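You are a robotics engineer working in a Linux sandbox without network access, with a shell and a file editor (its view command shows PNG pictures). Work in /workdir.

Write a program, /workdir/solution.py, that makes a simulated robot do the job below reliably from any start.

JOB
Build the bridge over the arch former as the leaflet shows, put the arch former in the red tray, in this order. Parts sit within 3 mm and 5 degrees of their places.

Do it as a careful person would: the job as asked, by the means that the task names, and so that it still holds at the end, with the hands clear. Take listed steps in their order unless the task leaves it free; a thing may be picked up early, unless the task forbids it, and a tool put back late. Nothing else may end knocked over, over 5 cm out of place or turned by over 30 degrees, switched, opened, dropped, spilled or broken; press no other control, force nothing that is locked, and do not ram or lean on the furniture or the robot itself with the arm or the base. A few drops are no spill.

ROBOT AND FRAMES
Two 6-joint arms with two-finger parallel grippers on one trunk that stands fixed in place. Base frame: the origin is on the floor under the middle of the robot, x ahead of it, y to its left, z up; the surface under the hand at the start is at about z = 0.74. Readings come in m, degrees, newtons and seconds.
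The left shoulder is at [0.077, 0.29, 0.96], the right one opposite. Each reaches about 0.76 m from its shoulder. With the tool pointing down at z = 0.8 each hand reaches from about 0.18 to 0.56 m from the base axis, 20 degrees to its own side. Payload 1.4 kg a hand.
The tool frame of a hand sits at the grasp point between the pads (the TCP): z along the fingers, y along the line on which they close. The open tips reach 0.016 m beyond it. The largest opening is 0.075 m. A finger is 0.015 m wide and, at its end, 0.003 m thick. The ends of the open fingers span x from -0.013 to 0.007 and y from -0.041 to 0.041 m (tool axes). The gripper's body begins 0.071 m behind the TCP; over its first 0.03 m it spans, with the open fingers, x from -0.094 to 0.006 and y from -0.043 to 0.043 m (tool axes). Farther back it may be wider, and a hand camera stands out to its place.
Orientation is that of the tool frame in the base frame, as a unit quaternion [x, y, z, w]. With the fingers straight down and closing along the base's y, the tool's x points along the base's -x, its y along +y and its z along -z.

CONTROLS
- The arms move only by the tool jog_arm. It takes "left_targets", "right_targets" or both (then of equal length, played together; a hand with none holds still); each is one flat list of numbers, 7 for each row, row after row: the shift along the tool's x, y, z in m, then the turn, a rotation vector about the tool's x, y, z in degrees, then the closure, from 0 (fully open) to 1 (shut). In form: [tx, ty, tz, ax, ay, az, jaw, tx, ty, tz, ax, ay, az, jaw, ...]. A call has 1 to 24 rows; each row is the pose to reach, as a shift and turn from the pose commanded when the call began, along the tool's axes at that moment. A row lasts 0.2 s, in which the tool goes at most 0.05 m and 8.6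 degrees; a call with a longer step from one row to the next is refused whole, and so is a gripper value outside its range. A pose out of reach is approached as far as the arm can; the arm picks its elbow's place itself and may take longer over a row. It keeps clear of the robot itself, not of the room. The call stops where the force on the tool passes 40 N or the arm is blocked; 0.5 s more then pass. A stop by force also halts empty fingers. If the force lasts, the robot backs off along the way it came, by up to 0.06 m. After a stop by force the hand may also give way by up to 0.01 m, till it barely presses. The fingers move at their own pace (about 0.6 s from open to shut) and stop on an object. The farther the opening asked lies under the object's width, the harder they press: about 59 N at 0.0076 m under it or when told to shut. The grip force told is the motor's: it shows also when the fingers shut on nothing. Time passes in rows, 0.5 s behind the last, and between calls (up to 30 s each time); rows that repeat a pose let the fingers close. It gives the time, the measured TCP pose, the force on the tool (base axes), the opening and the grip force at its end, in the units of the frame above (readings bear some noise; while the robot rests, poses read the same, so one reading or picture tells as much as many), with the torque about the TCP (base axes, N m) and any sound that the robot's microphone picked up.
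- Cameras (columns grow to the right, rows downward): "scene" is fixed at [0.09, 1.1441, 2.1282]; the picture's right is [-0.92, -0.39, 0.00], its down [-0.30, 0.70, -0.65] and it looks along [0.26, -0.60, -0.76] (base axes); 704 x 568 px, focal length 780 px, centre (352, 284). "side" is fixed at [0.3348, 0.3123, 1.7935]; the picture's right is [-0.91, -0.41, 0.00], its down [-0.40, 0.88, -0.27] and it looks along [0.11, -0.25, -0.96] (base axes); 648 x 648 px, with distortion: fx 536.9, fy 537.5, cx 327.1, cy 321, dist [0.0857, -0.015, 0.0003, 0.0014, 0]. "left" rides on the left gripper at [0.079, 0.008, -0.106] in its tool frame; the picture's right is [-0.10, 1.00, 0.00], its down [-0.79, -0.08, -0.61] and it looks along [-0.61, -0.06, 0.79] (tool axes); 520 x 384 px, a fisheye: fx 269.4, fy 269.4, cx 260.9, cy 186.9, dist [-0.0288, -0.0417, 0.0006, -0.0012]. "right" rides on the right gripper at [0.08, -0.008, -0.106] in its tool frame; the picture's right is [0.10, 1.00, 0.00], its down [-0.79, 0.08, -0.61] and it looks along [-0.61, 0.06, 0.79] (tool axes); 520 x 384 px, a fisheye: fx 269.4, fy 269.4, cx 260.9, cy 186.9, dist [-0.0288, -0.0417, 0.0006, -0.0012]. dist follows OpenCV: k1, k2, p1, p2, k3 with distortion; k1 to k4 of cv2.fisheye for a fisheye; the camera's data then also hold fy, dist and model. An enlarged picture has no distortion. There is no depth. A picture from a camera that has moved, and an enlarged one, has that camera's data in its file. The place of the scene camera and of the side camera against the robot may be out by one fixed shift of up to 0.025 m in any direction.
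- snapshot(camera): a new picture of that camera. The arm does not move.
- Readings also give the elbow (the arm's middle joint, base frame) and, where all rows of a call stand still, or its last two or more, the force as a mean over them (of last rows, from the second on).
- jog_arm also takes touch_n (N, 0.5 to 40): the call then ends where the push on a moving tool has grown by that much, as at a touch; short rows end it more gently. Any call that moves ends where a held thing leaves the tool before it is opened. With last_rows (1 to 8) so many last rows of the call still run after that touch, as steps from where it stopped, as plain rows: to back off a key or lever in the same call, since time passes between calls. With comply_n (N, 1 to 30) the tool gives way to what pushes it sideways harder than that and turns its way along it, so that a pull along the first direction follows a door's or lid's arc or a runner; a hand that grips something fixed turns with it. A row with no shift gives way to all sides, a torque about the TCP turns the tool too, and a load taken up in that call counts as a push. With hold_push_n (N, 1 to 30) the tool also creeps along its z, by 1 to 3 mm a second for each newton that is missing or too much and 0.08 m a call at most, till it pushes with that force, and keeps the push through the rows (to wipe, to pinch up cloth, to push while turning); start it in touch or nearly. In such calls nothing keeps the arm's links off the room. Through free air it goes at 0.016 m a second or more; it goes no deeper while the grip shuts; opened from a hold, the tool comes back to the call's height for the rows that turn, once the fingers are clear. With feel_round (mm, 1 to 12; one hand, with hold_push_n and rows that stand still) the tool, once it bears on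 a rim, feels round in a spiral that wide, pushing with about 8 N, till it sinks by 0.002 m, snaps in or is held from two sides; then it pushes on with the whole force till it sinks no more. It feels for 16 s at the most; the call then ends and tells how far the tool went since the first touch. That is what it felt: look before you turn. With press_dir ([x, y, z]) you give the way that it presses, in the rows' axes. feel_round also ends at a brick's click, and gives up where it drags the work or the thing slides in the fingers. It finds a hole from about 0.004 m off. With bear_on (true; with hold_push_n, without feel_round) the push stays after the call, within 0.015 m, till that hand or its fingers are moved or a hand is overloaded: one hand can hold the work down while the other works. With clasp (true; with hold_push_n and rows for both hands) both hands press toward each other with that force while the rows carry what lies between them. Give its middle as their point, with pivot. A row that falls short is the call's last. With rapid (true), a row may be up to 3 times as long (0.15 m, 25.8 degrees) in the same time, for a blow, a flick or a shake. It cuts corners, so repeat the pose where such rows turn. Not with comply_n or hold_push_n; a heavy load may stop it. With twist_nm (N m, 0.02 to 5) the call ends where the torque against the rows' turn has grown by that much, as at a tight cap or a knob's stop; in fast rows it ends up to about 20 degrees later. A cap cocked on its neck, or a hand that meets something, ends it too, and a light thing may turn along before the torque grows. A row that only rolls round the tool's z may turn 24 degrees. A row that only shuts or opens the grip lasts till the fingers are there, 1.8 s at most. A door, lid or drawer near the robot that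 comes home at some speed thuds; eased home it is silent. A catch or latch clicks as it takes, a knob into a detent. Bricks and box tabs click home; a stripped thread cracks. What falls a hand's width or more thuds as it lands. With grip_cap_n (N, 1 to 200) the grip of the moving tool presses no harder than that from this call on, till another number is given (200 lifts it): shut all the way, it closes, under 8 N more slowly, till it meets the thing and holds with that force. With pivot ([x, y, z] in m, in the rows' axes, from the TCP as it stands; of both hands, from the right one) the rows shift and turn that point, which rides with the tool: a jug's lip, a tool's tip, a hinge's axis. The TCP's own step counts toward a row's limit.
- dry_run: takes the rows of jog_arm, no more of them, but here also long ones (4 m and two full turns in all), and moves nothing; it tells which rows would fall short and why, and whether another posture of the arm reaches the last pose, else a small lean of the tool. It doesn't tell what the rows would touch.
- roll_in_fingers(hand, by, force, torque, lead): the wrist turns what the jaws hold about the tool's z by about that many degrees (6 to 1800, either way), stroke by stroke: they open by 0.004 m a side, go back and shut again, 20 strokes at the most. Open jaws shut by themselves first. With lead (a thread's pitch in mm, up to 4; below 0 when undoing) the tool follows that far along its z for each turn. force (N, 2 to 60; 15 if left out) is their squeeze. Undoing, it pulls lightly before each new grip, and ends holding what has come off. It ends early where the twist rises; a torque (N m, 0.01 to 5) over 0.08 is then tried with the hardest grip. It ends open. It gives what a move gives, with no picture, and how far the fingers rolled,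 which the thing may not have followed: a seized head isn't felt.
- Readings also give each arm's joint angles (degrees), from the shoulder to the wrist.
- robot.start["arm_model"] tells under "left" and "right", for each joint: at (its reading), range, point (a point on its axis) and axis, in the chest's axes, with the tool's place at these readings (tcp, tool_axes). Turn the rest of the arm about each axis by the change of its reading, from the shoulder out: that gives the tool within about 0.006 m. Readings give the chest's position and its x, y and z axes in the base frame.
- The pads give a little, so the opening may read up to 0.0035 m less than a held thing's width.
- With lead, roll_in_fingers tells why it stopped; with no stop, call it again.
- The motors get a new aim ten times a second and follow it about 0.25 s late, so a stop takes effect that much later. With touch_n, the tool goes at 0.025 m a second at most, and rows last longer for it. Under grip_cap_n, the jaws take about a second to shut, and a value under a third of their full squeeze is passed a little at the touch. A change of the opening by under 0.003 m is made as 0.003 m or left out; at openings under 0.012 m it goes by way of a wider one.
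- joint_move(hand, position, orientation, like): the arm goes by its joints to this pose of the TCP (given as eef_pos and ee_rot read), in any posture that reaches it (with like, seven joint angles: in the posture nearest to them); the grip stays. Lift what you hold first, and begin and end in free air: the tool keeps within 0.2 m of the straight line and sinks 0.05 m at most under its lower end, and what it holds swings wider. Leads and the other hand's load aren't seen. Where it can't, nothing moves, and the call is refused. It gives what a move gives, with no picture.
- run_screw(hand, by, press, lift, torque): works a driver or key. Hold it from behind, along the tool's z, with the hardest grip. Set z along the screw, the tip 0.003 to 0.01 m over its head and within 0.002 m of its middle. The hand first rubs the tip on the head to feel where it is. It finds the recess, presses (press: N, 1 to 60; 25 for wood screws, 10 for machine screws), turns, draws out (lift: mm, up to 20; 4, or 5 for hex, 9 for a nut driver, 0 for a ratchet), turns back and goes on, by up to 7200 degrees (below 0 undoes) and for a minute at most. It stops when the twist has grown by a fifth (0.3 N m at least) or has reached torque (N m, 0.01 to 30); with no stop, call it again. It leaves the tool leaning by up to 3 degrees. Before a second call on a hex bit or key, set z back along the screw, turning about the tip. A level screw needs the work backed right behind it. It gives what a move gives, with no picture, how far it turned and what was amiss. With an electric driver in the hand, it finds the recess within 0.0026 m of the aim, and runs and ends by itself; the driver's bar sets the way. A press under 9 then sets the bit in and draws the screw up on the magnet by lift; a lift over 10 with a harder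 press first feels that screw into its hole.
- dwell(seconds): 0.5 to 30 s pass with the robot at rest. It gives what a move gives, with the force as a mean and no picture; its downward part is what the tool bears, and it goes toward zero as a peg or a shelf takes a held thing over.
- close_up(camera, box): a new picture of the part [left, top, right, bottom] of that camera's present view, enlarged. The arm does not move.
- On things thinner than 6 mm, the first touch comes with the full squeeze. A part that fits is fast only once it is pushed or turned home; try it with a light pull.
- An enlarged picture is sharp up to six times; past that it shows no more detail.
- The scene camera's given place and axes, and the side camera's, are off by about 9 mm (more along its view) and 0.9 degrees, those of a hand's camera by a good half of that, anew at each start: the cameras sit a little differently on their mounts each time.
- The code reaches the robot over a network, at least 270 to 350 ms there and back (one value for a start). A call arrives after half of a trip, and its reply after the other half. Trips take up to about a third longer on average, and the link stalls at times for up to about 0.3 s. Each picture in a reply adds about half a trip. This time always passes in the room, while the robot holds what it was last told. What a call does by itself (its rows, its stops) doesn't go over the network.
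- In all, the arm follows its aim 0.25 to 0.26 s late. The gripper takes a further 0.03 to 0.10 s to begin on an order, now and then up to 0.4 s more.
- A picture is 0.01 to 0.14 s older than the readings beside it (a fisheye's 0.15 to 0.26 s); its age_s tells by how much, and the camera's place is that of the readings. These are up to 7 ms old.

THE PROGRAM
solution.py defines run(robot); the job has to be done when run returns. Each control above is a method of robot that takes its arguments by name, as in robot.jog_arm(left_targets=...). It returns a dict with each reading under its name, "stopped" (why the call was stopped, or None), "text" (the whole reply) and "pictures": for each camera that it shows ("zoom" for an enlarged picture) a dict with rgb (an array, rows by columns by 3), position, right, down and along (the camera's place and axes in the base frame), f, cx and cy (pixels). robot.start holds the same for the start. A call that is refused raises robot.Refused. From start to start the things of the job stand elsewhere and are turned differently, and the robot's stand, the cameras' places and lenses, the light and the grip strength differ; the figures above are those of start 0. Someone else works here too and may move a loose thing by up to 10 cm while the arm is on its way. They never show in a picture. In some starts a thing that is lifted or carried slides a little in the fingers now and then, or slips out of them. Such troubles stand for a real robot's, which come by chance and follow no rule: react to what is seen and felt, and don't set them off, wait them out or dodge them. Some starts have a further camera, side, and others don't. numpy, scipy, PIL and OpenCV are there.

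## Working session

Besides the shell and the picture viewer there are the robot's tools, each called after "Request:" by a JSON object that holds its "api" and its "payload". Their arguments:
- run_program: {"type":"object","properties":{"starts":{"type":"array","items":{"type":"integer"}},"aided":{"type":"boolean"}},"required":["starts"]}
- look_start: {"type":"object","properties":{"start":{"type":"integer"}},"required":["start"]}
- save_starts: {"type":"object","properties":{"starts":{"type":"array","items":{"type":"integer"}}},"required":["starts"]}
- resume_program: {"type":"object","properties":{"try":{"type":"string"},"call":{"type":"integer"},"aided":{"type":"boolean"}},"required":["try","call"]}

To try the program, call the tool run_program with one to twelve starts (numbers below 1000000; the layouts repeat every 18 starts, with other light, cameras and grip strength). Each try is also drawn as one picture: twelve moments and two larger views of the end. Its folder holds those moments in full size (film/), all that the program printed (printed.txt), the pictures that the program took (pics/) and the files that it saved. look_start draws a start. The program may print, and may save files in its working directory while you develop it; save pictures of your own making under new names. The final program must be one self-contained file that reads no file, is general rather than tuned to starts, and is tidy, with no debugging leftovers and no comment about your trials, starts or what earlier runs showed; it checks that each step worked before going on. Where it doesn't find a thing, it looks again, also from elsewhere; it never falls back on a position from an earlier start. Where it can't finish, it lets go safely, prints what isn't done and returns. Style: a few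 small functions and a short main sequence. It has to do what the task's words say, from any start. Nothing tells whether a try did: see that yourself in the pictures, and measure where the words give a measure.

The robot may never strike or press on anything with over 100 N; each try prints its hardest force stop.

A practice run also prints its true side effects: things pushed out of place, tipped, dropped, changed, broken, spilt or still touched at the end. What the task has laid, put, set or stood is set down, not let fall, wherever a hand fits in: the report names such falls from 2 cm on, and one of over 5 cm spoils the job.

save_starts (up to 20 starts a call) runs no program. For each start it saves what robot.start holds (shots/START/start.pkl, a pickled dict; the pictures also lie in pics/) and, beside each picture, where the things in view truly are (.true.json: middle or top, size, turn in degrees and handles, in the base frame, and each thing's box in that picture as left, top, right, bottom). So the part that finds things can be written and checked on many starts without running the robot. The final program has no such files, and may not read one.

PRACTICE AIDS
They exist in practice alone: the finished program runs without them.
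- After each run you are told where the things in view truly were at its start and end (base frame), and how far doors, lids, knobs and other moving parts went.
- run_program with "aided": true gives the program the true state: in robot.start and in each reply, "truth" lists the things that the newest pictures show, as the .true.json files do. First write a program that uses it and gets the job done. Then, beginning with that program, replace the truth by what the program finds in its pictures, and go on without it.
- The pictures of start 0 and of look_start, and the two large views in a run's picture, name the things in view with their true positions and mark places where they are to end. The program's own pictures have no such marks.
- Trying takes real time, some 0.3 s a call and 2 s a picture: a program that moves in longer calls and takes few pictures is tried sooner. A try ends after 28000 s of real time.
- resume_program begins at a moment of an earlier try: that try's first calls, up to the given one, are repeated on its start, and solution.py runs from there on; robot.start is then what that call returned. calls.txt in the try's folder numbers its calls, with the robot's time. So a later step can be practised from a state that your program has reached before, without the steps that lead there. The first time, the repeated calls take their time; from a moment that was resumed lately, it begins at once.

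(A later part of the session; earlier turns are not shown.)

View /workdir/runs/029_start109/film.png

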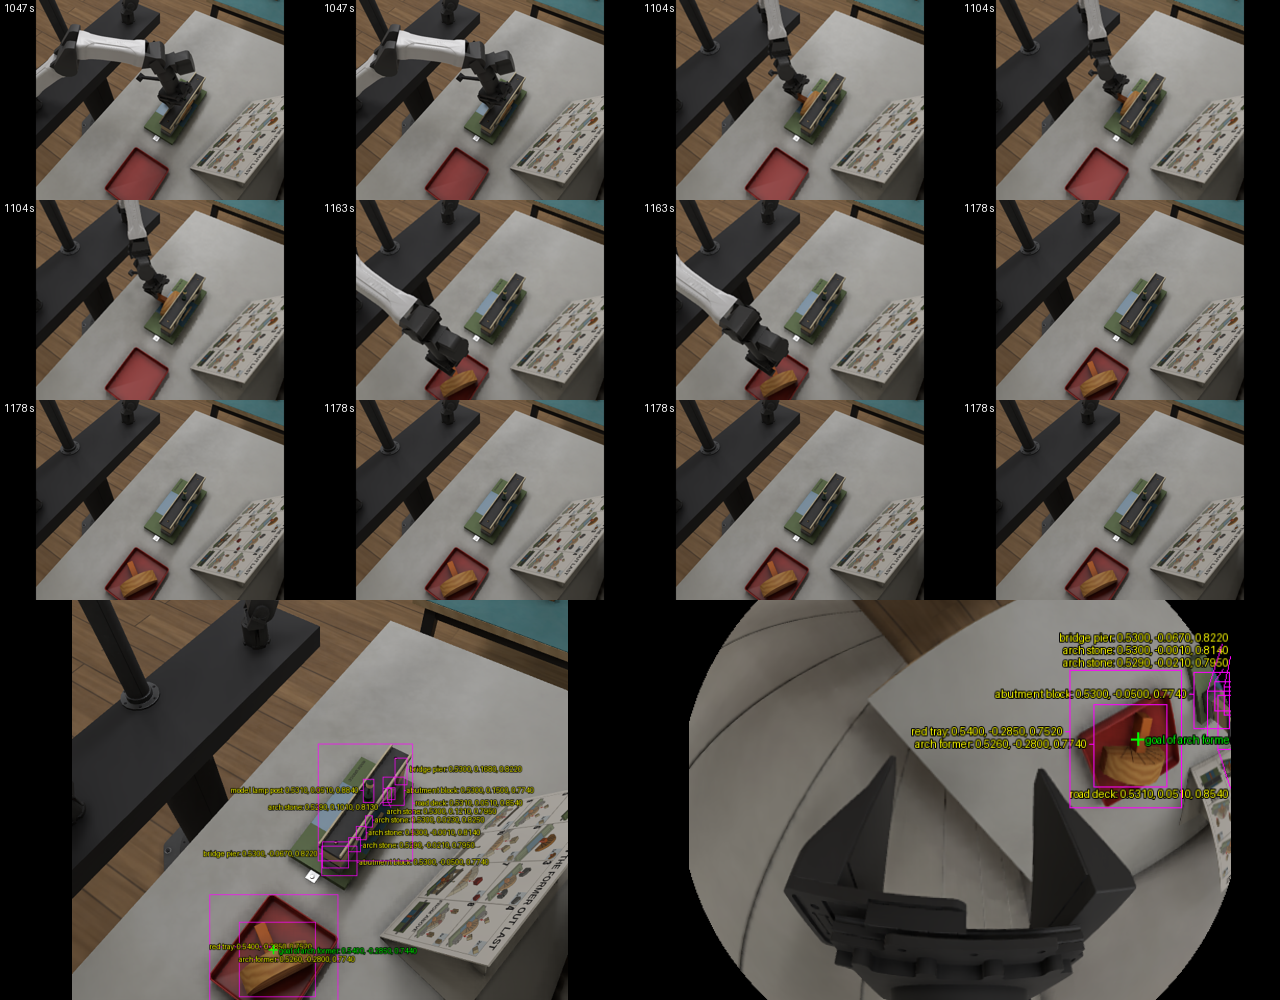

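```bash
cd /workdir; ls; wc -l src/*.py; cat solution.py
```

```text
__pycache__
cells
col1.py
deckcal.py
det.py
dev0.py
e1.py
e2.py
e3.py
ed.py
exp.py
f.sh
fing1.py
fing2.py
fits.py
k3.py
kcal.pkl
kcal.py
kcal2.py
kin0.py
lagfit.py
lay.py
lg.sh
lib.py
main_run.py
meas1.py
meas2.py
meas3.py
meas4.py
mock.py
mont.py
old
pics
pullcal.py
q1.py
q2.py
q3.py
restcal.py
resume.json
runs
seeded_run.py
sheet.py
shots
slips.py
solution.py
src
start0
stats.py
stats2.py
survey_collect.py
t1.py
t2.py
t3.py
t4.py
t5.py
tr.py
v0.py
v1.py
views
vis0.py
x_pull.py
  141 src/a_geom.py
   92 src/b_shapes.py
  114 src/c_vision.py
  258 src/d_arm.py
  179 src/f_plan.py
   76 src/g_cell.py
  145 src/h_hands.py
  203 src/i_find.py
   70 src/j_job.py
  146 src/k_check.py
  207 src/l_build.py
   62 src/m_main.py
 1693 total
import sys;sys.path.insert(0,'/workdir')
import exp
from exp import *
def run(robot):
    try:
        R=json.load(open('/workdir/resume.json')).get(str(START)) if robot.start.get('time_s',0)>1 else None
        cell=restored(robot,'/workdir/runs/'+R['snap']) if R else started(robot)
        if R:exec(R.get('code',''),exp.__dict__,dict(cell=cell))
        do_job(cell,R['step'] if R else 1)
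        trace('END',[label(p) for p in misfits(cell)],f'real {time.time()-exp.spy.t0:.0f} cpu {time.process_time():.0f}')
        for cam in ('scene',):
            exp.spy.snapshot(camera=cam);truth(cell)
    except (Exception,Done): trace('CRASH',traceback.format_exc())
```

```bash
cd /workdir; cat src/a_geom.py src/b_shapes.py src/c_vision.py
```

```text
import collections
import contextlib
import functools
import itertools

import cv2
import numpy as np
from scipy import ndimage
from scipy.spatial import ConvexHull
from scipy.spatial.transform import Rotation

MM = 0.001
DEG = np.pi / 180
X, Y, Z = np.eye(3)
TABLE_Z, PLATE_Z = 0.74, 0.756


class Trouble(Exception):
    """A step did not work out; the text says what was seen or felt."""


# ---------------------------------------------------------------- poses: 4 x 4 matrices, single or stacked

def pose(p=(0, 0, 0), rotation=np.eye(3)):
    T = np.zeros(np.broadcast_shapes(np.shape(p)[:-1], np.shape(rotation)[:-2]) + (4, 4))
    T[..., :3, :3], T[..., :3, 3], T[..., 3, 3] = rotation, p, 1
    return T


def shift(x=0.0, y=0.0, z=0.0):
    """A shift given in mm."""
    return pose(np.stack(np.broadcast_arrays(x, y, z), -1) * MM)


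def turn(axis, degrees):
    a = np.asarray(degrees, float)[..., None, None] * DEG
    K = np.array([[0, -axis[2], axis[1]], [axis[2], 0, -axis[0]], [-axis[1], axis[0], 0]])
    return pose(rotation=np.eye(3) + np.sin(a) * K + (1 - np.cos(a)) * (K @ K))


def inv(T):
    R = np.swapaxes(T[..., :3, :3], -1, -2)
    return pose(-(R @ T[..., :3, 3:])[..., 0], R)


def apply(T, points):
    return np.asarray(points) @ np.swapaxes(T[..., :3, :3], -1, -2) + (T[:3, 3] if T.ndim == 2 else T[:, None, :3, 3])


def moved(T, step):
    """T shifted by step[:3] (mm) and turned about its own origin by step[3:] (degrees), in the outer frame's axes."""
    step = np.asarray(step, float)
    spin = Rotation.from_rotvec(step[..., 3:] * DEG).as_matrix() if step.shape[-1] > 3 else np.eye(3)
    return pose(T[..., :3, 3] + step[..., :3] * MM, spin @ T[..., :3, :3])


def pivoted(T, point, axis, degrees):
    """T turned about a point, both given in the outer frame."""
    return pose(point) @ turn(axis, degrees) @ pose(-point) @ T


def between(A, B):
    """The step that takes A to B."""
    spin = Rotation.from_matrix(B[..., :3, :3] @ np.swapaxes(A[..., :3, :3], -1, -2))
    return np.concatenate([(B[..., :3, 3] - A[..., :3, 3]) / MM, spin.as_rotvec() / DEG], -1)


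def apart(A, B):
    """Distance in mm and angle in degrees between two poses."""
    step = between(A, B)
    return np.linalg.norm(step[..., :3], axis=-1), np.linalg.norm(step[..., 3:], axis=-1)


def unit(v):
    return v / np.maximum(np.linalg.norm(v, axis=-1, keepdims=True), 1e-12)


# ---------------------------------------------------------------- bodies made of convex solids

def box(x, y, z):
    return np.array(list(itertools.product(x, y, z)), float)


def prism(length, outline):
    """An outline in (y, z), drawn out along x."""
    return np.array([(x, y, z) for x in (-length / 2, length / 2) for y, z in outline], float)


def lathe(outline, x=0.0, y=0.0, sides=16):
    """An outline in (radius, z), turned about an upright axis."""
    angles = np.arange(sides) * 2 * np.pi / sides
    return np.array([(x + r * np.cos(a), y + r * np.sin(a), z) for r, z in outline for a in angles])


class Body:
    """Convex solids as their corners and face planes; the counts tell how many belong to each solid."""

    def __init__(self, corners, planes, corner_counts, plane_counts):
        self.corners, self.planes = corners, planes
        self.corner_counts, self.plane_counts = list(corner_counts), list(plane_counts)
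        self.first_corner = np.cumsum([0] + self.corner_counts[:-1])
        self.first_plane = np.cumsum([0] + self.plane_counts[:-1])

    @staticmethod
    def of(*solids):
        """From corner lists in mm."""
        planes = [np.unique(ConvexHull(solid * MM).equations.round(7), axis=0) for solid in solids]
        return Body(np.vstack(solids) * MM, np.vstack(planes), map(len, solids), map(len, planes))

    @staticmethod
    def joined(bodies):
        return Body(np.vstack([b.corners for b in bodies]), np.vstack([b.planes for b in bodies]),
                    sum((b.corner_counts for b in bodies), []), sum((b.plane_counts for b in bodies), []))

    def at(self, T):
        return Body(apply(T, self.corners), self.planes @ inv(T), self.corner_counts, self.plane_counts)

    def solids(self):
        return np.split(self.corners, self.first_corner[1:])

    def heights(self, points):
        return points @ self.planes[:, :3].T + self.planes[:, 3]

    def gaps(self, other):
        """Clearance in mm from each of the other's solids, along the best face normal; below zero where they overlap."""
        def beyond(a, b):
            lowest = np.minimum.reduceat(a.heights(b.corners), b.first_corner, axis=0)
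            return np.maximum.reduceat(lowest, a.first_plane, axis=1)
        return np.maximum(beyond(self, other), beyond(other, self).T).min(1) / MM

    def gap(self, other):
        return self.gaps(other).min()

    def hides(self, points, eye):
        """Which of the points cannot be seen from the eye."""
        a, b = self.heights(points) + 0.15 * MM, self.heights(eye) + 0.15 * MM
        with np.errstate(divide="ignore", invalid="ignore"):
            t = a / (a - b)
        enter = np.maximum.reduceat(np.where(a > b, t, 0), self.first_plane, axis=1).clip(0)
        leave = np.minimum.reduceat(np.where(a < b, t, 1), self.first_plane, axis=1).clip(None, 1)
        return (enter < leave).any(1)


class Shape:
    """A thing's solids as (colour, corners in mm), with their edges and with the lines that show on them."""

    def __init__(self, solids, lines=()):
        self.solids, self.lines = [(colour, corners * MM) for colour, corners in solids], lines
        self.body = Body.of(*(corners for _, corners in solids))
        self.middle = (self.solids[0][1].min(0) + self.solids[0][1].max(0)) / 2
        edges = [(a * MM, b * MM, 0 * Z, 0 * Z) for a, b in lines]
        for _, corners in self.solids:
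            hull = ConvexHull(corners)
            normal = hull.equations[:, :3]
            for face, side in itertools.product(range(len(normal)), range(3)):
                other = hull.neighbors[face, side]
                if other > face and normal[face] @ normal[other] < 0.9995:
                    edges.append((*corners[np.delete(hull.simplices[face], side)], normal[face], normal[other]))
        self.start, self.end, self.left, self.right = map(np.array, zip(*edges))
        self.smooth = (self.left * self.right).sum(1) > 0.9


# ---------------------------------------------------------------- the kit, in mm: x across the bridge, y along it, z up

def peg(x, y, z, height):
    return "tan", lathe([(3, z), (3, z + height - 3), (1.5, z + height)], x, y)


def loop(points):
    return list(zip(points, np.roll(points, 1, axis=0)))


def rectangle(x, y, z):
    return box(x, y, [z])[[0, 1, 3, 2]]


FACETS = np.linspace(-62.7, 62.7, 8) * DEG
WEDGE = prism(44, [(-11.25, 0), (11.25, 0), (15.65, 25.8), (-15.65, 25.8)])
SHAPES = {
    "plate": Shape([("green", box((-95, 45), (-150, 150), (-16, 0))), ("tan", box((21.5, 28.3), (-40, 40), (0, 5)))],
                   [line for s in (1, -1) for line in loop(rectangle((-22.45, 22.45), (66.2 * s, 132.55 * s), 0))]
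                   + [box((-95, 43), [64 * s], [0]) for s in (1, -1)]),
    "former": Shape([("orange", prism(40, [(-65.7, 0), (65.7, 0), *zip(74 * np.sin(FACETS), 74 * np.cos(FACETS) - 12.6)])),
                     ("orange", box((-85, -20), (-11, 11), (1, 25)))]),
    "abutment": Shape([("grey", prism(44, [(-32.7, 0), (32.7, 0), (32.7, 39.2), (-9.2, 39.2), (-32.7, 27.3)])),
                       peg(11, 17.85, 39.2, 8.3), peg(-11, 17.85, 39.2, 8.3)]),
    "stone": Shape([("tan", WEDGE)]),
    "keystone": Shape([("red", WEDGE)]),
    "pier": Shape([("tan", box((-22, 22), (-12.9, 12.9), (0, 55.6))), peg(0, 0, 55.6, 9)]),
    "deck": Shape([("slate", box((-25.3, 25.3), (-140, 140), (0, 8.7))), peg(0, 0, 8.7, 9.8)]
                  + [("tan", box((21 * s, 25.3 * s), (-140, 140), (8.7, 17))) for s in (1, -1)],
                  [line for s in (1, -1) for line in loop(lathe([(3.5, 8.7)], 0, 117.6 * s, 12))]),
    "lamp": Shape([("bottle", lathe([(9.1, 0), (9.1, 11.7), (2.5, 16.2)])), ("bottle", lathe([(2.5, 16.2), (2.5, 44)])),
                   ("", lathe([(7.1, 44), (7.1, 55), (1.1, 61)]))]),
    "tray": Shape([("red", box((-95, 95), (-80, 80), (0, 4)))]
                  + [("red", box((-95, 95), (76 * s, 80 * s), (0, 25))) for s in (1, -1)]
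                  + [("red", box((91 * s, 95 * s), (-80, 80), (0, 25))) for s in (1, -1)]),
}
TABLE = Body.of(box((100, 1300), (-1000, 1000), (640, TABLE_Z / MM)))
LEAFLET = Body.of(box((180, 400), (-230, 230), (-16, 300)))


# ---------------------------------------------------------------- the hand, in the tool frame

def finger_solids(side, width):
    def section(z, back, thickness):
        inner = width / 2 - 0.14 + (16 - z) * 0.034
        return box((back, 6), (side * inner, side * (inner + thickness)), [z])
    sections = [section(16, -6.8, 3.2), section(-8, -26.6, 5.5), section(-28, -43.1, 13.7),
                np.vstack([section(-48, -90, 21), section(-66, -92, 23)])]
    return [np.vstack(pair) for pair in zip(sections, sections[1:])]


FINGERS = {side: Body.of(*finger_solids(side, 0)) for side in (1, -1)}
PALM = Body.of(box((-94, 8), (-50, 50), (-87, -56)), box((-94, -14), (-30, 30), (-102, -87)),
               box((-74, -14), (-30, 30), (-198, -102)))
CAMERA = Body.of(box((-14, 80), (-14, 14), (-124, -106)),
                 apply(turn(Y, -37.6), box((-15, 15), (-24, 24), (-15, 15))) + [86.5, 0, -115.5])
WRIST = Body.of(box((-35, 97), (-35, 35), (-32, 110)))


def fingers(widths):
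    return [FINGERS[side].at(shift(y=side * width / 2)) for side in (1, -1) for width in np.ravel(widths)]


def finger_outline(width):
    """The lines that bound the fingers in the hand camera's picture."""
    lines = []
    for side in (1, -1):
        tip, middle = finger_solids(side, width)[:2]
        path = [middle[7], tip[7], tip[3], tip[2], tip[0], middle[4]]
        lines += zip(path, path[1:])
    return Shape([("", box((-94, -74), (-15, 15), (-102, -87)))], lines)


# ---------------------------------------------------------------- pictures

class View:
    """A pinhole picture, taken from the camera pose T."""

    def __init__(self, picture, T):
        self.image = picture["rgb"].astype(np.float32)
        self.f, self.centre, self.T = picture["f"], np.array([picture["cx"], picture["cy"]]), T
        self.size = np.array(self.image.shape[1::-1])

    def project(self, points):
        """Pixels and depths."""
        c = apply(inv(self.T), points)
        depth = np.maximum(c[..., 2:], MM)
        return c[..., :2] / depth * self.f + self.centre, depth[..., 0]


def edge_points(shape, T, view, blockers, spacing=5):
    """Points along the visible edges of a shape: their pixels, the pixels' normals, and how a step of T moves them."""
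    eye = view.T[:3, 3]
    sight = apply(inv(T), eye) - shape.start
    left, right = (sight * shape.left).sum(1) >= 0, (sight * shape.right).sum(1) >= 0
    edges = np.flatnonzero(np.where(shape.smooth, left ^ right, left | right))
    span = shape.end - shape.start
    reach = np.maximum(np.linalg.norm(sight - span / 2, axis=1), 0.08)
    count = np.maximum(np.linalg.norm(span, axis=1) / reach * view.f / spacing, 1).astype(int)[edges]
    edge = np.repeat(edges, count)
    local = shape.start[edge] + span[edge] * np.concatenate([(np.arange(n) + 0.5) / n for n in count])[:, None]
    points = apply(T, local)
    pixels, depth = view.project(points)
    keep = np.flatnonzero((pixels > 4).all(1) & (pixels < view.size - 5).all(1) & (depth > 0.03))
    keep = keep[~Body.joined([shape.body.at(T), *blockers]).hides(points[keep], eye)]
    edge, points, pixels, depth = edge[keep], points[keep], pixels[keep], depth[keep]

    across = unit(np.cross(span[edge] @ T[:3, :3].T, points - eye))
    flat = across @ view.T[:3, :2]
    gain = view.f / depth / np.maximum(np.linalg.norm(flat, axis=1), 0.1)
    slopes = np.hstack([across * MM, np.cross(points - T[:3, 3], across) * DEG]) * gain[:, None]
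    return pixels, unit(flat), slopes


def edge_strengths(view, pixels, normals, reach):
    """How clearly an edge shows at each whole-pixel offset along the normals."""
    offsets = np.arange(-reach - 2, reach + 3)
    tangents = normals[:, ::-1] * [1, -1]
    grid = (pixels[:, None, None] + normals[:, None, None] * offsets[:, None, None]
            + tangents[:, None, None] * np.linspace(-3, 3, 5)[:, None]).astype(np.float32)
    profile = cv2.remap(view.image, grid.reshape(len(pixels), -1, 2), None, cv2.INTER_LINEAR, borderMode=cv2.BORDER_REPLICATE)
    profile = profile.reshape(len(pixels), len(offsets), 5, 3).mean(2)
    return np.linalg.norm(ndimage.gaussian_filter1d(profile, 1.1, axis=1, order=1), axis=2)[:, 2:-2]


def crests(strength):
    """Weights from 0 to 1 at the maxima of the edge strengths, and the maxima's exact offsets."""
    a, b, c = strength[:, :-2], strength[:, 1:-1], strength[:, 2:]
    offsets = np.arange(b.shape[1]) - b.shape[1] // 2 + np.clip(0.5 * (a - c) / np.minimum(a - 2 * b + c, -1e-6), -1, 1)
    return ((b >= a) & (b > c)) * b * b / (b * b + 9), offsets


class Fit:
    """Where a shape's edges lie best on those of a picture, starting from a guess that is good to `spread` (mm, degrees)."""

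    ALIKE = 8                    # about so many neighbouring points err alike, and so count as one

    def __init__(self, shape, guess, view, spread, blockers=()):
        self.shape, self.guess, self.view, self.blockers = shape, guess, view, blockers
        self.spread = np.resize(np.repeat(spread, 3) if len(spread) == 2 else spread, 6).astype(float)
        self.T, self.score, self.information, self.count = guess, 0.0, np.zeros((6, 6)), 0
        for reach, trials in ((None, 40), (8, 8), (4, 1), (4, 1)):
            if not self.improve(reach, trials):
                break

    def improve(self, reach, trials):
        pixels, normals, slopes = edge_points(self.shape, self.T, self.view, self.blockers)
        self.count = len(pixels)
        if self.count < 15:
            self.score = 0.0
            return False
        play = np.sqrt(((slopes * self.spread) ** 2).sum(1)).mean()
        reach = reach or int(np.clip(2.5 * play, 6, 60))
        weights, offsets = crests(edge_strengths(self.view, pixels, normals, reach))
        best = np.argsort(-weights, axis=1)[:, :max(2, reach // 4)]
        weights, offsets = np.take_along_axis(weights, best, 1), np.take_along_axis(offsets, best, 1)
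        prior, drift = np.diag(self.spread ** -2), between(self.guess, self.T)

        def support(steps, blur):
            misses = offsets - (steps @ slopes.T)[..., None]
            near = weights / (1 + (misses / blur) ** 2) ** 2
            return near, 0.5 * near.max(-1).sum(-1) - 0.5 * (((steps + drift) / self.spread) ** 2).sum(-1)

        steps = np.random.default_rng(0).normal(size=(10 * trials, 6)) * self.spread * min(1, 0.4 * reach / play)
        steps[0] = 0
        if trials > 1:
            steps = steps[np.r_[0, np.argsort(-support(steps, reach / 4)[1])[:trials // 3]]]
        steps = steps[:trials]
        for blur in np.geomspace(reach / 3, 1.2, 7):
            near = support(steps, blur)[0]
            share = near.max(-1) / blur ** 2 / (self.ALIKE if trials == 1 else 1)
            goal = (near ** 2 * offsets).sum(-1) / np.maximum((near ** 2).sum(-1), 1e-12)
            information = np.einsum("tn,ni,nj->tij", share, slopes, slopes, optimize=True)
            steps = np.linalg.solve(information + prior, ((share * goal) @ slopes - prior @ drift)[..., None])[..., 0]
        near, merit = support(steps, 1.5)
        winner = merit.argmax()
        self.T, self.information = moved(self.T, steps[winner]), information[winner]
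        self.score = float(near[winner].max(-1).mean())
        return True


def best_fit(shape, guess, view, spread, blockers=(), widenings=(1, 2.5, 5)):
    """Tries ever wider spreads; a wider one has to fit clearly better."""
    fits = [Fit(shape, guess, view, np.multiply(spread, factor), blockers) for factor in widenings]
    return fits[np.argmax([fit.score - rank * (0.03 + 4 / (fit.count + 1)) for rank, fit in enumerate(fits)])]
```

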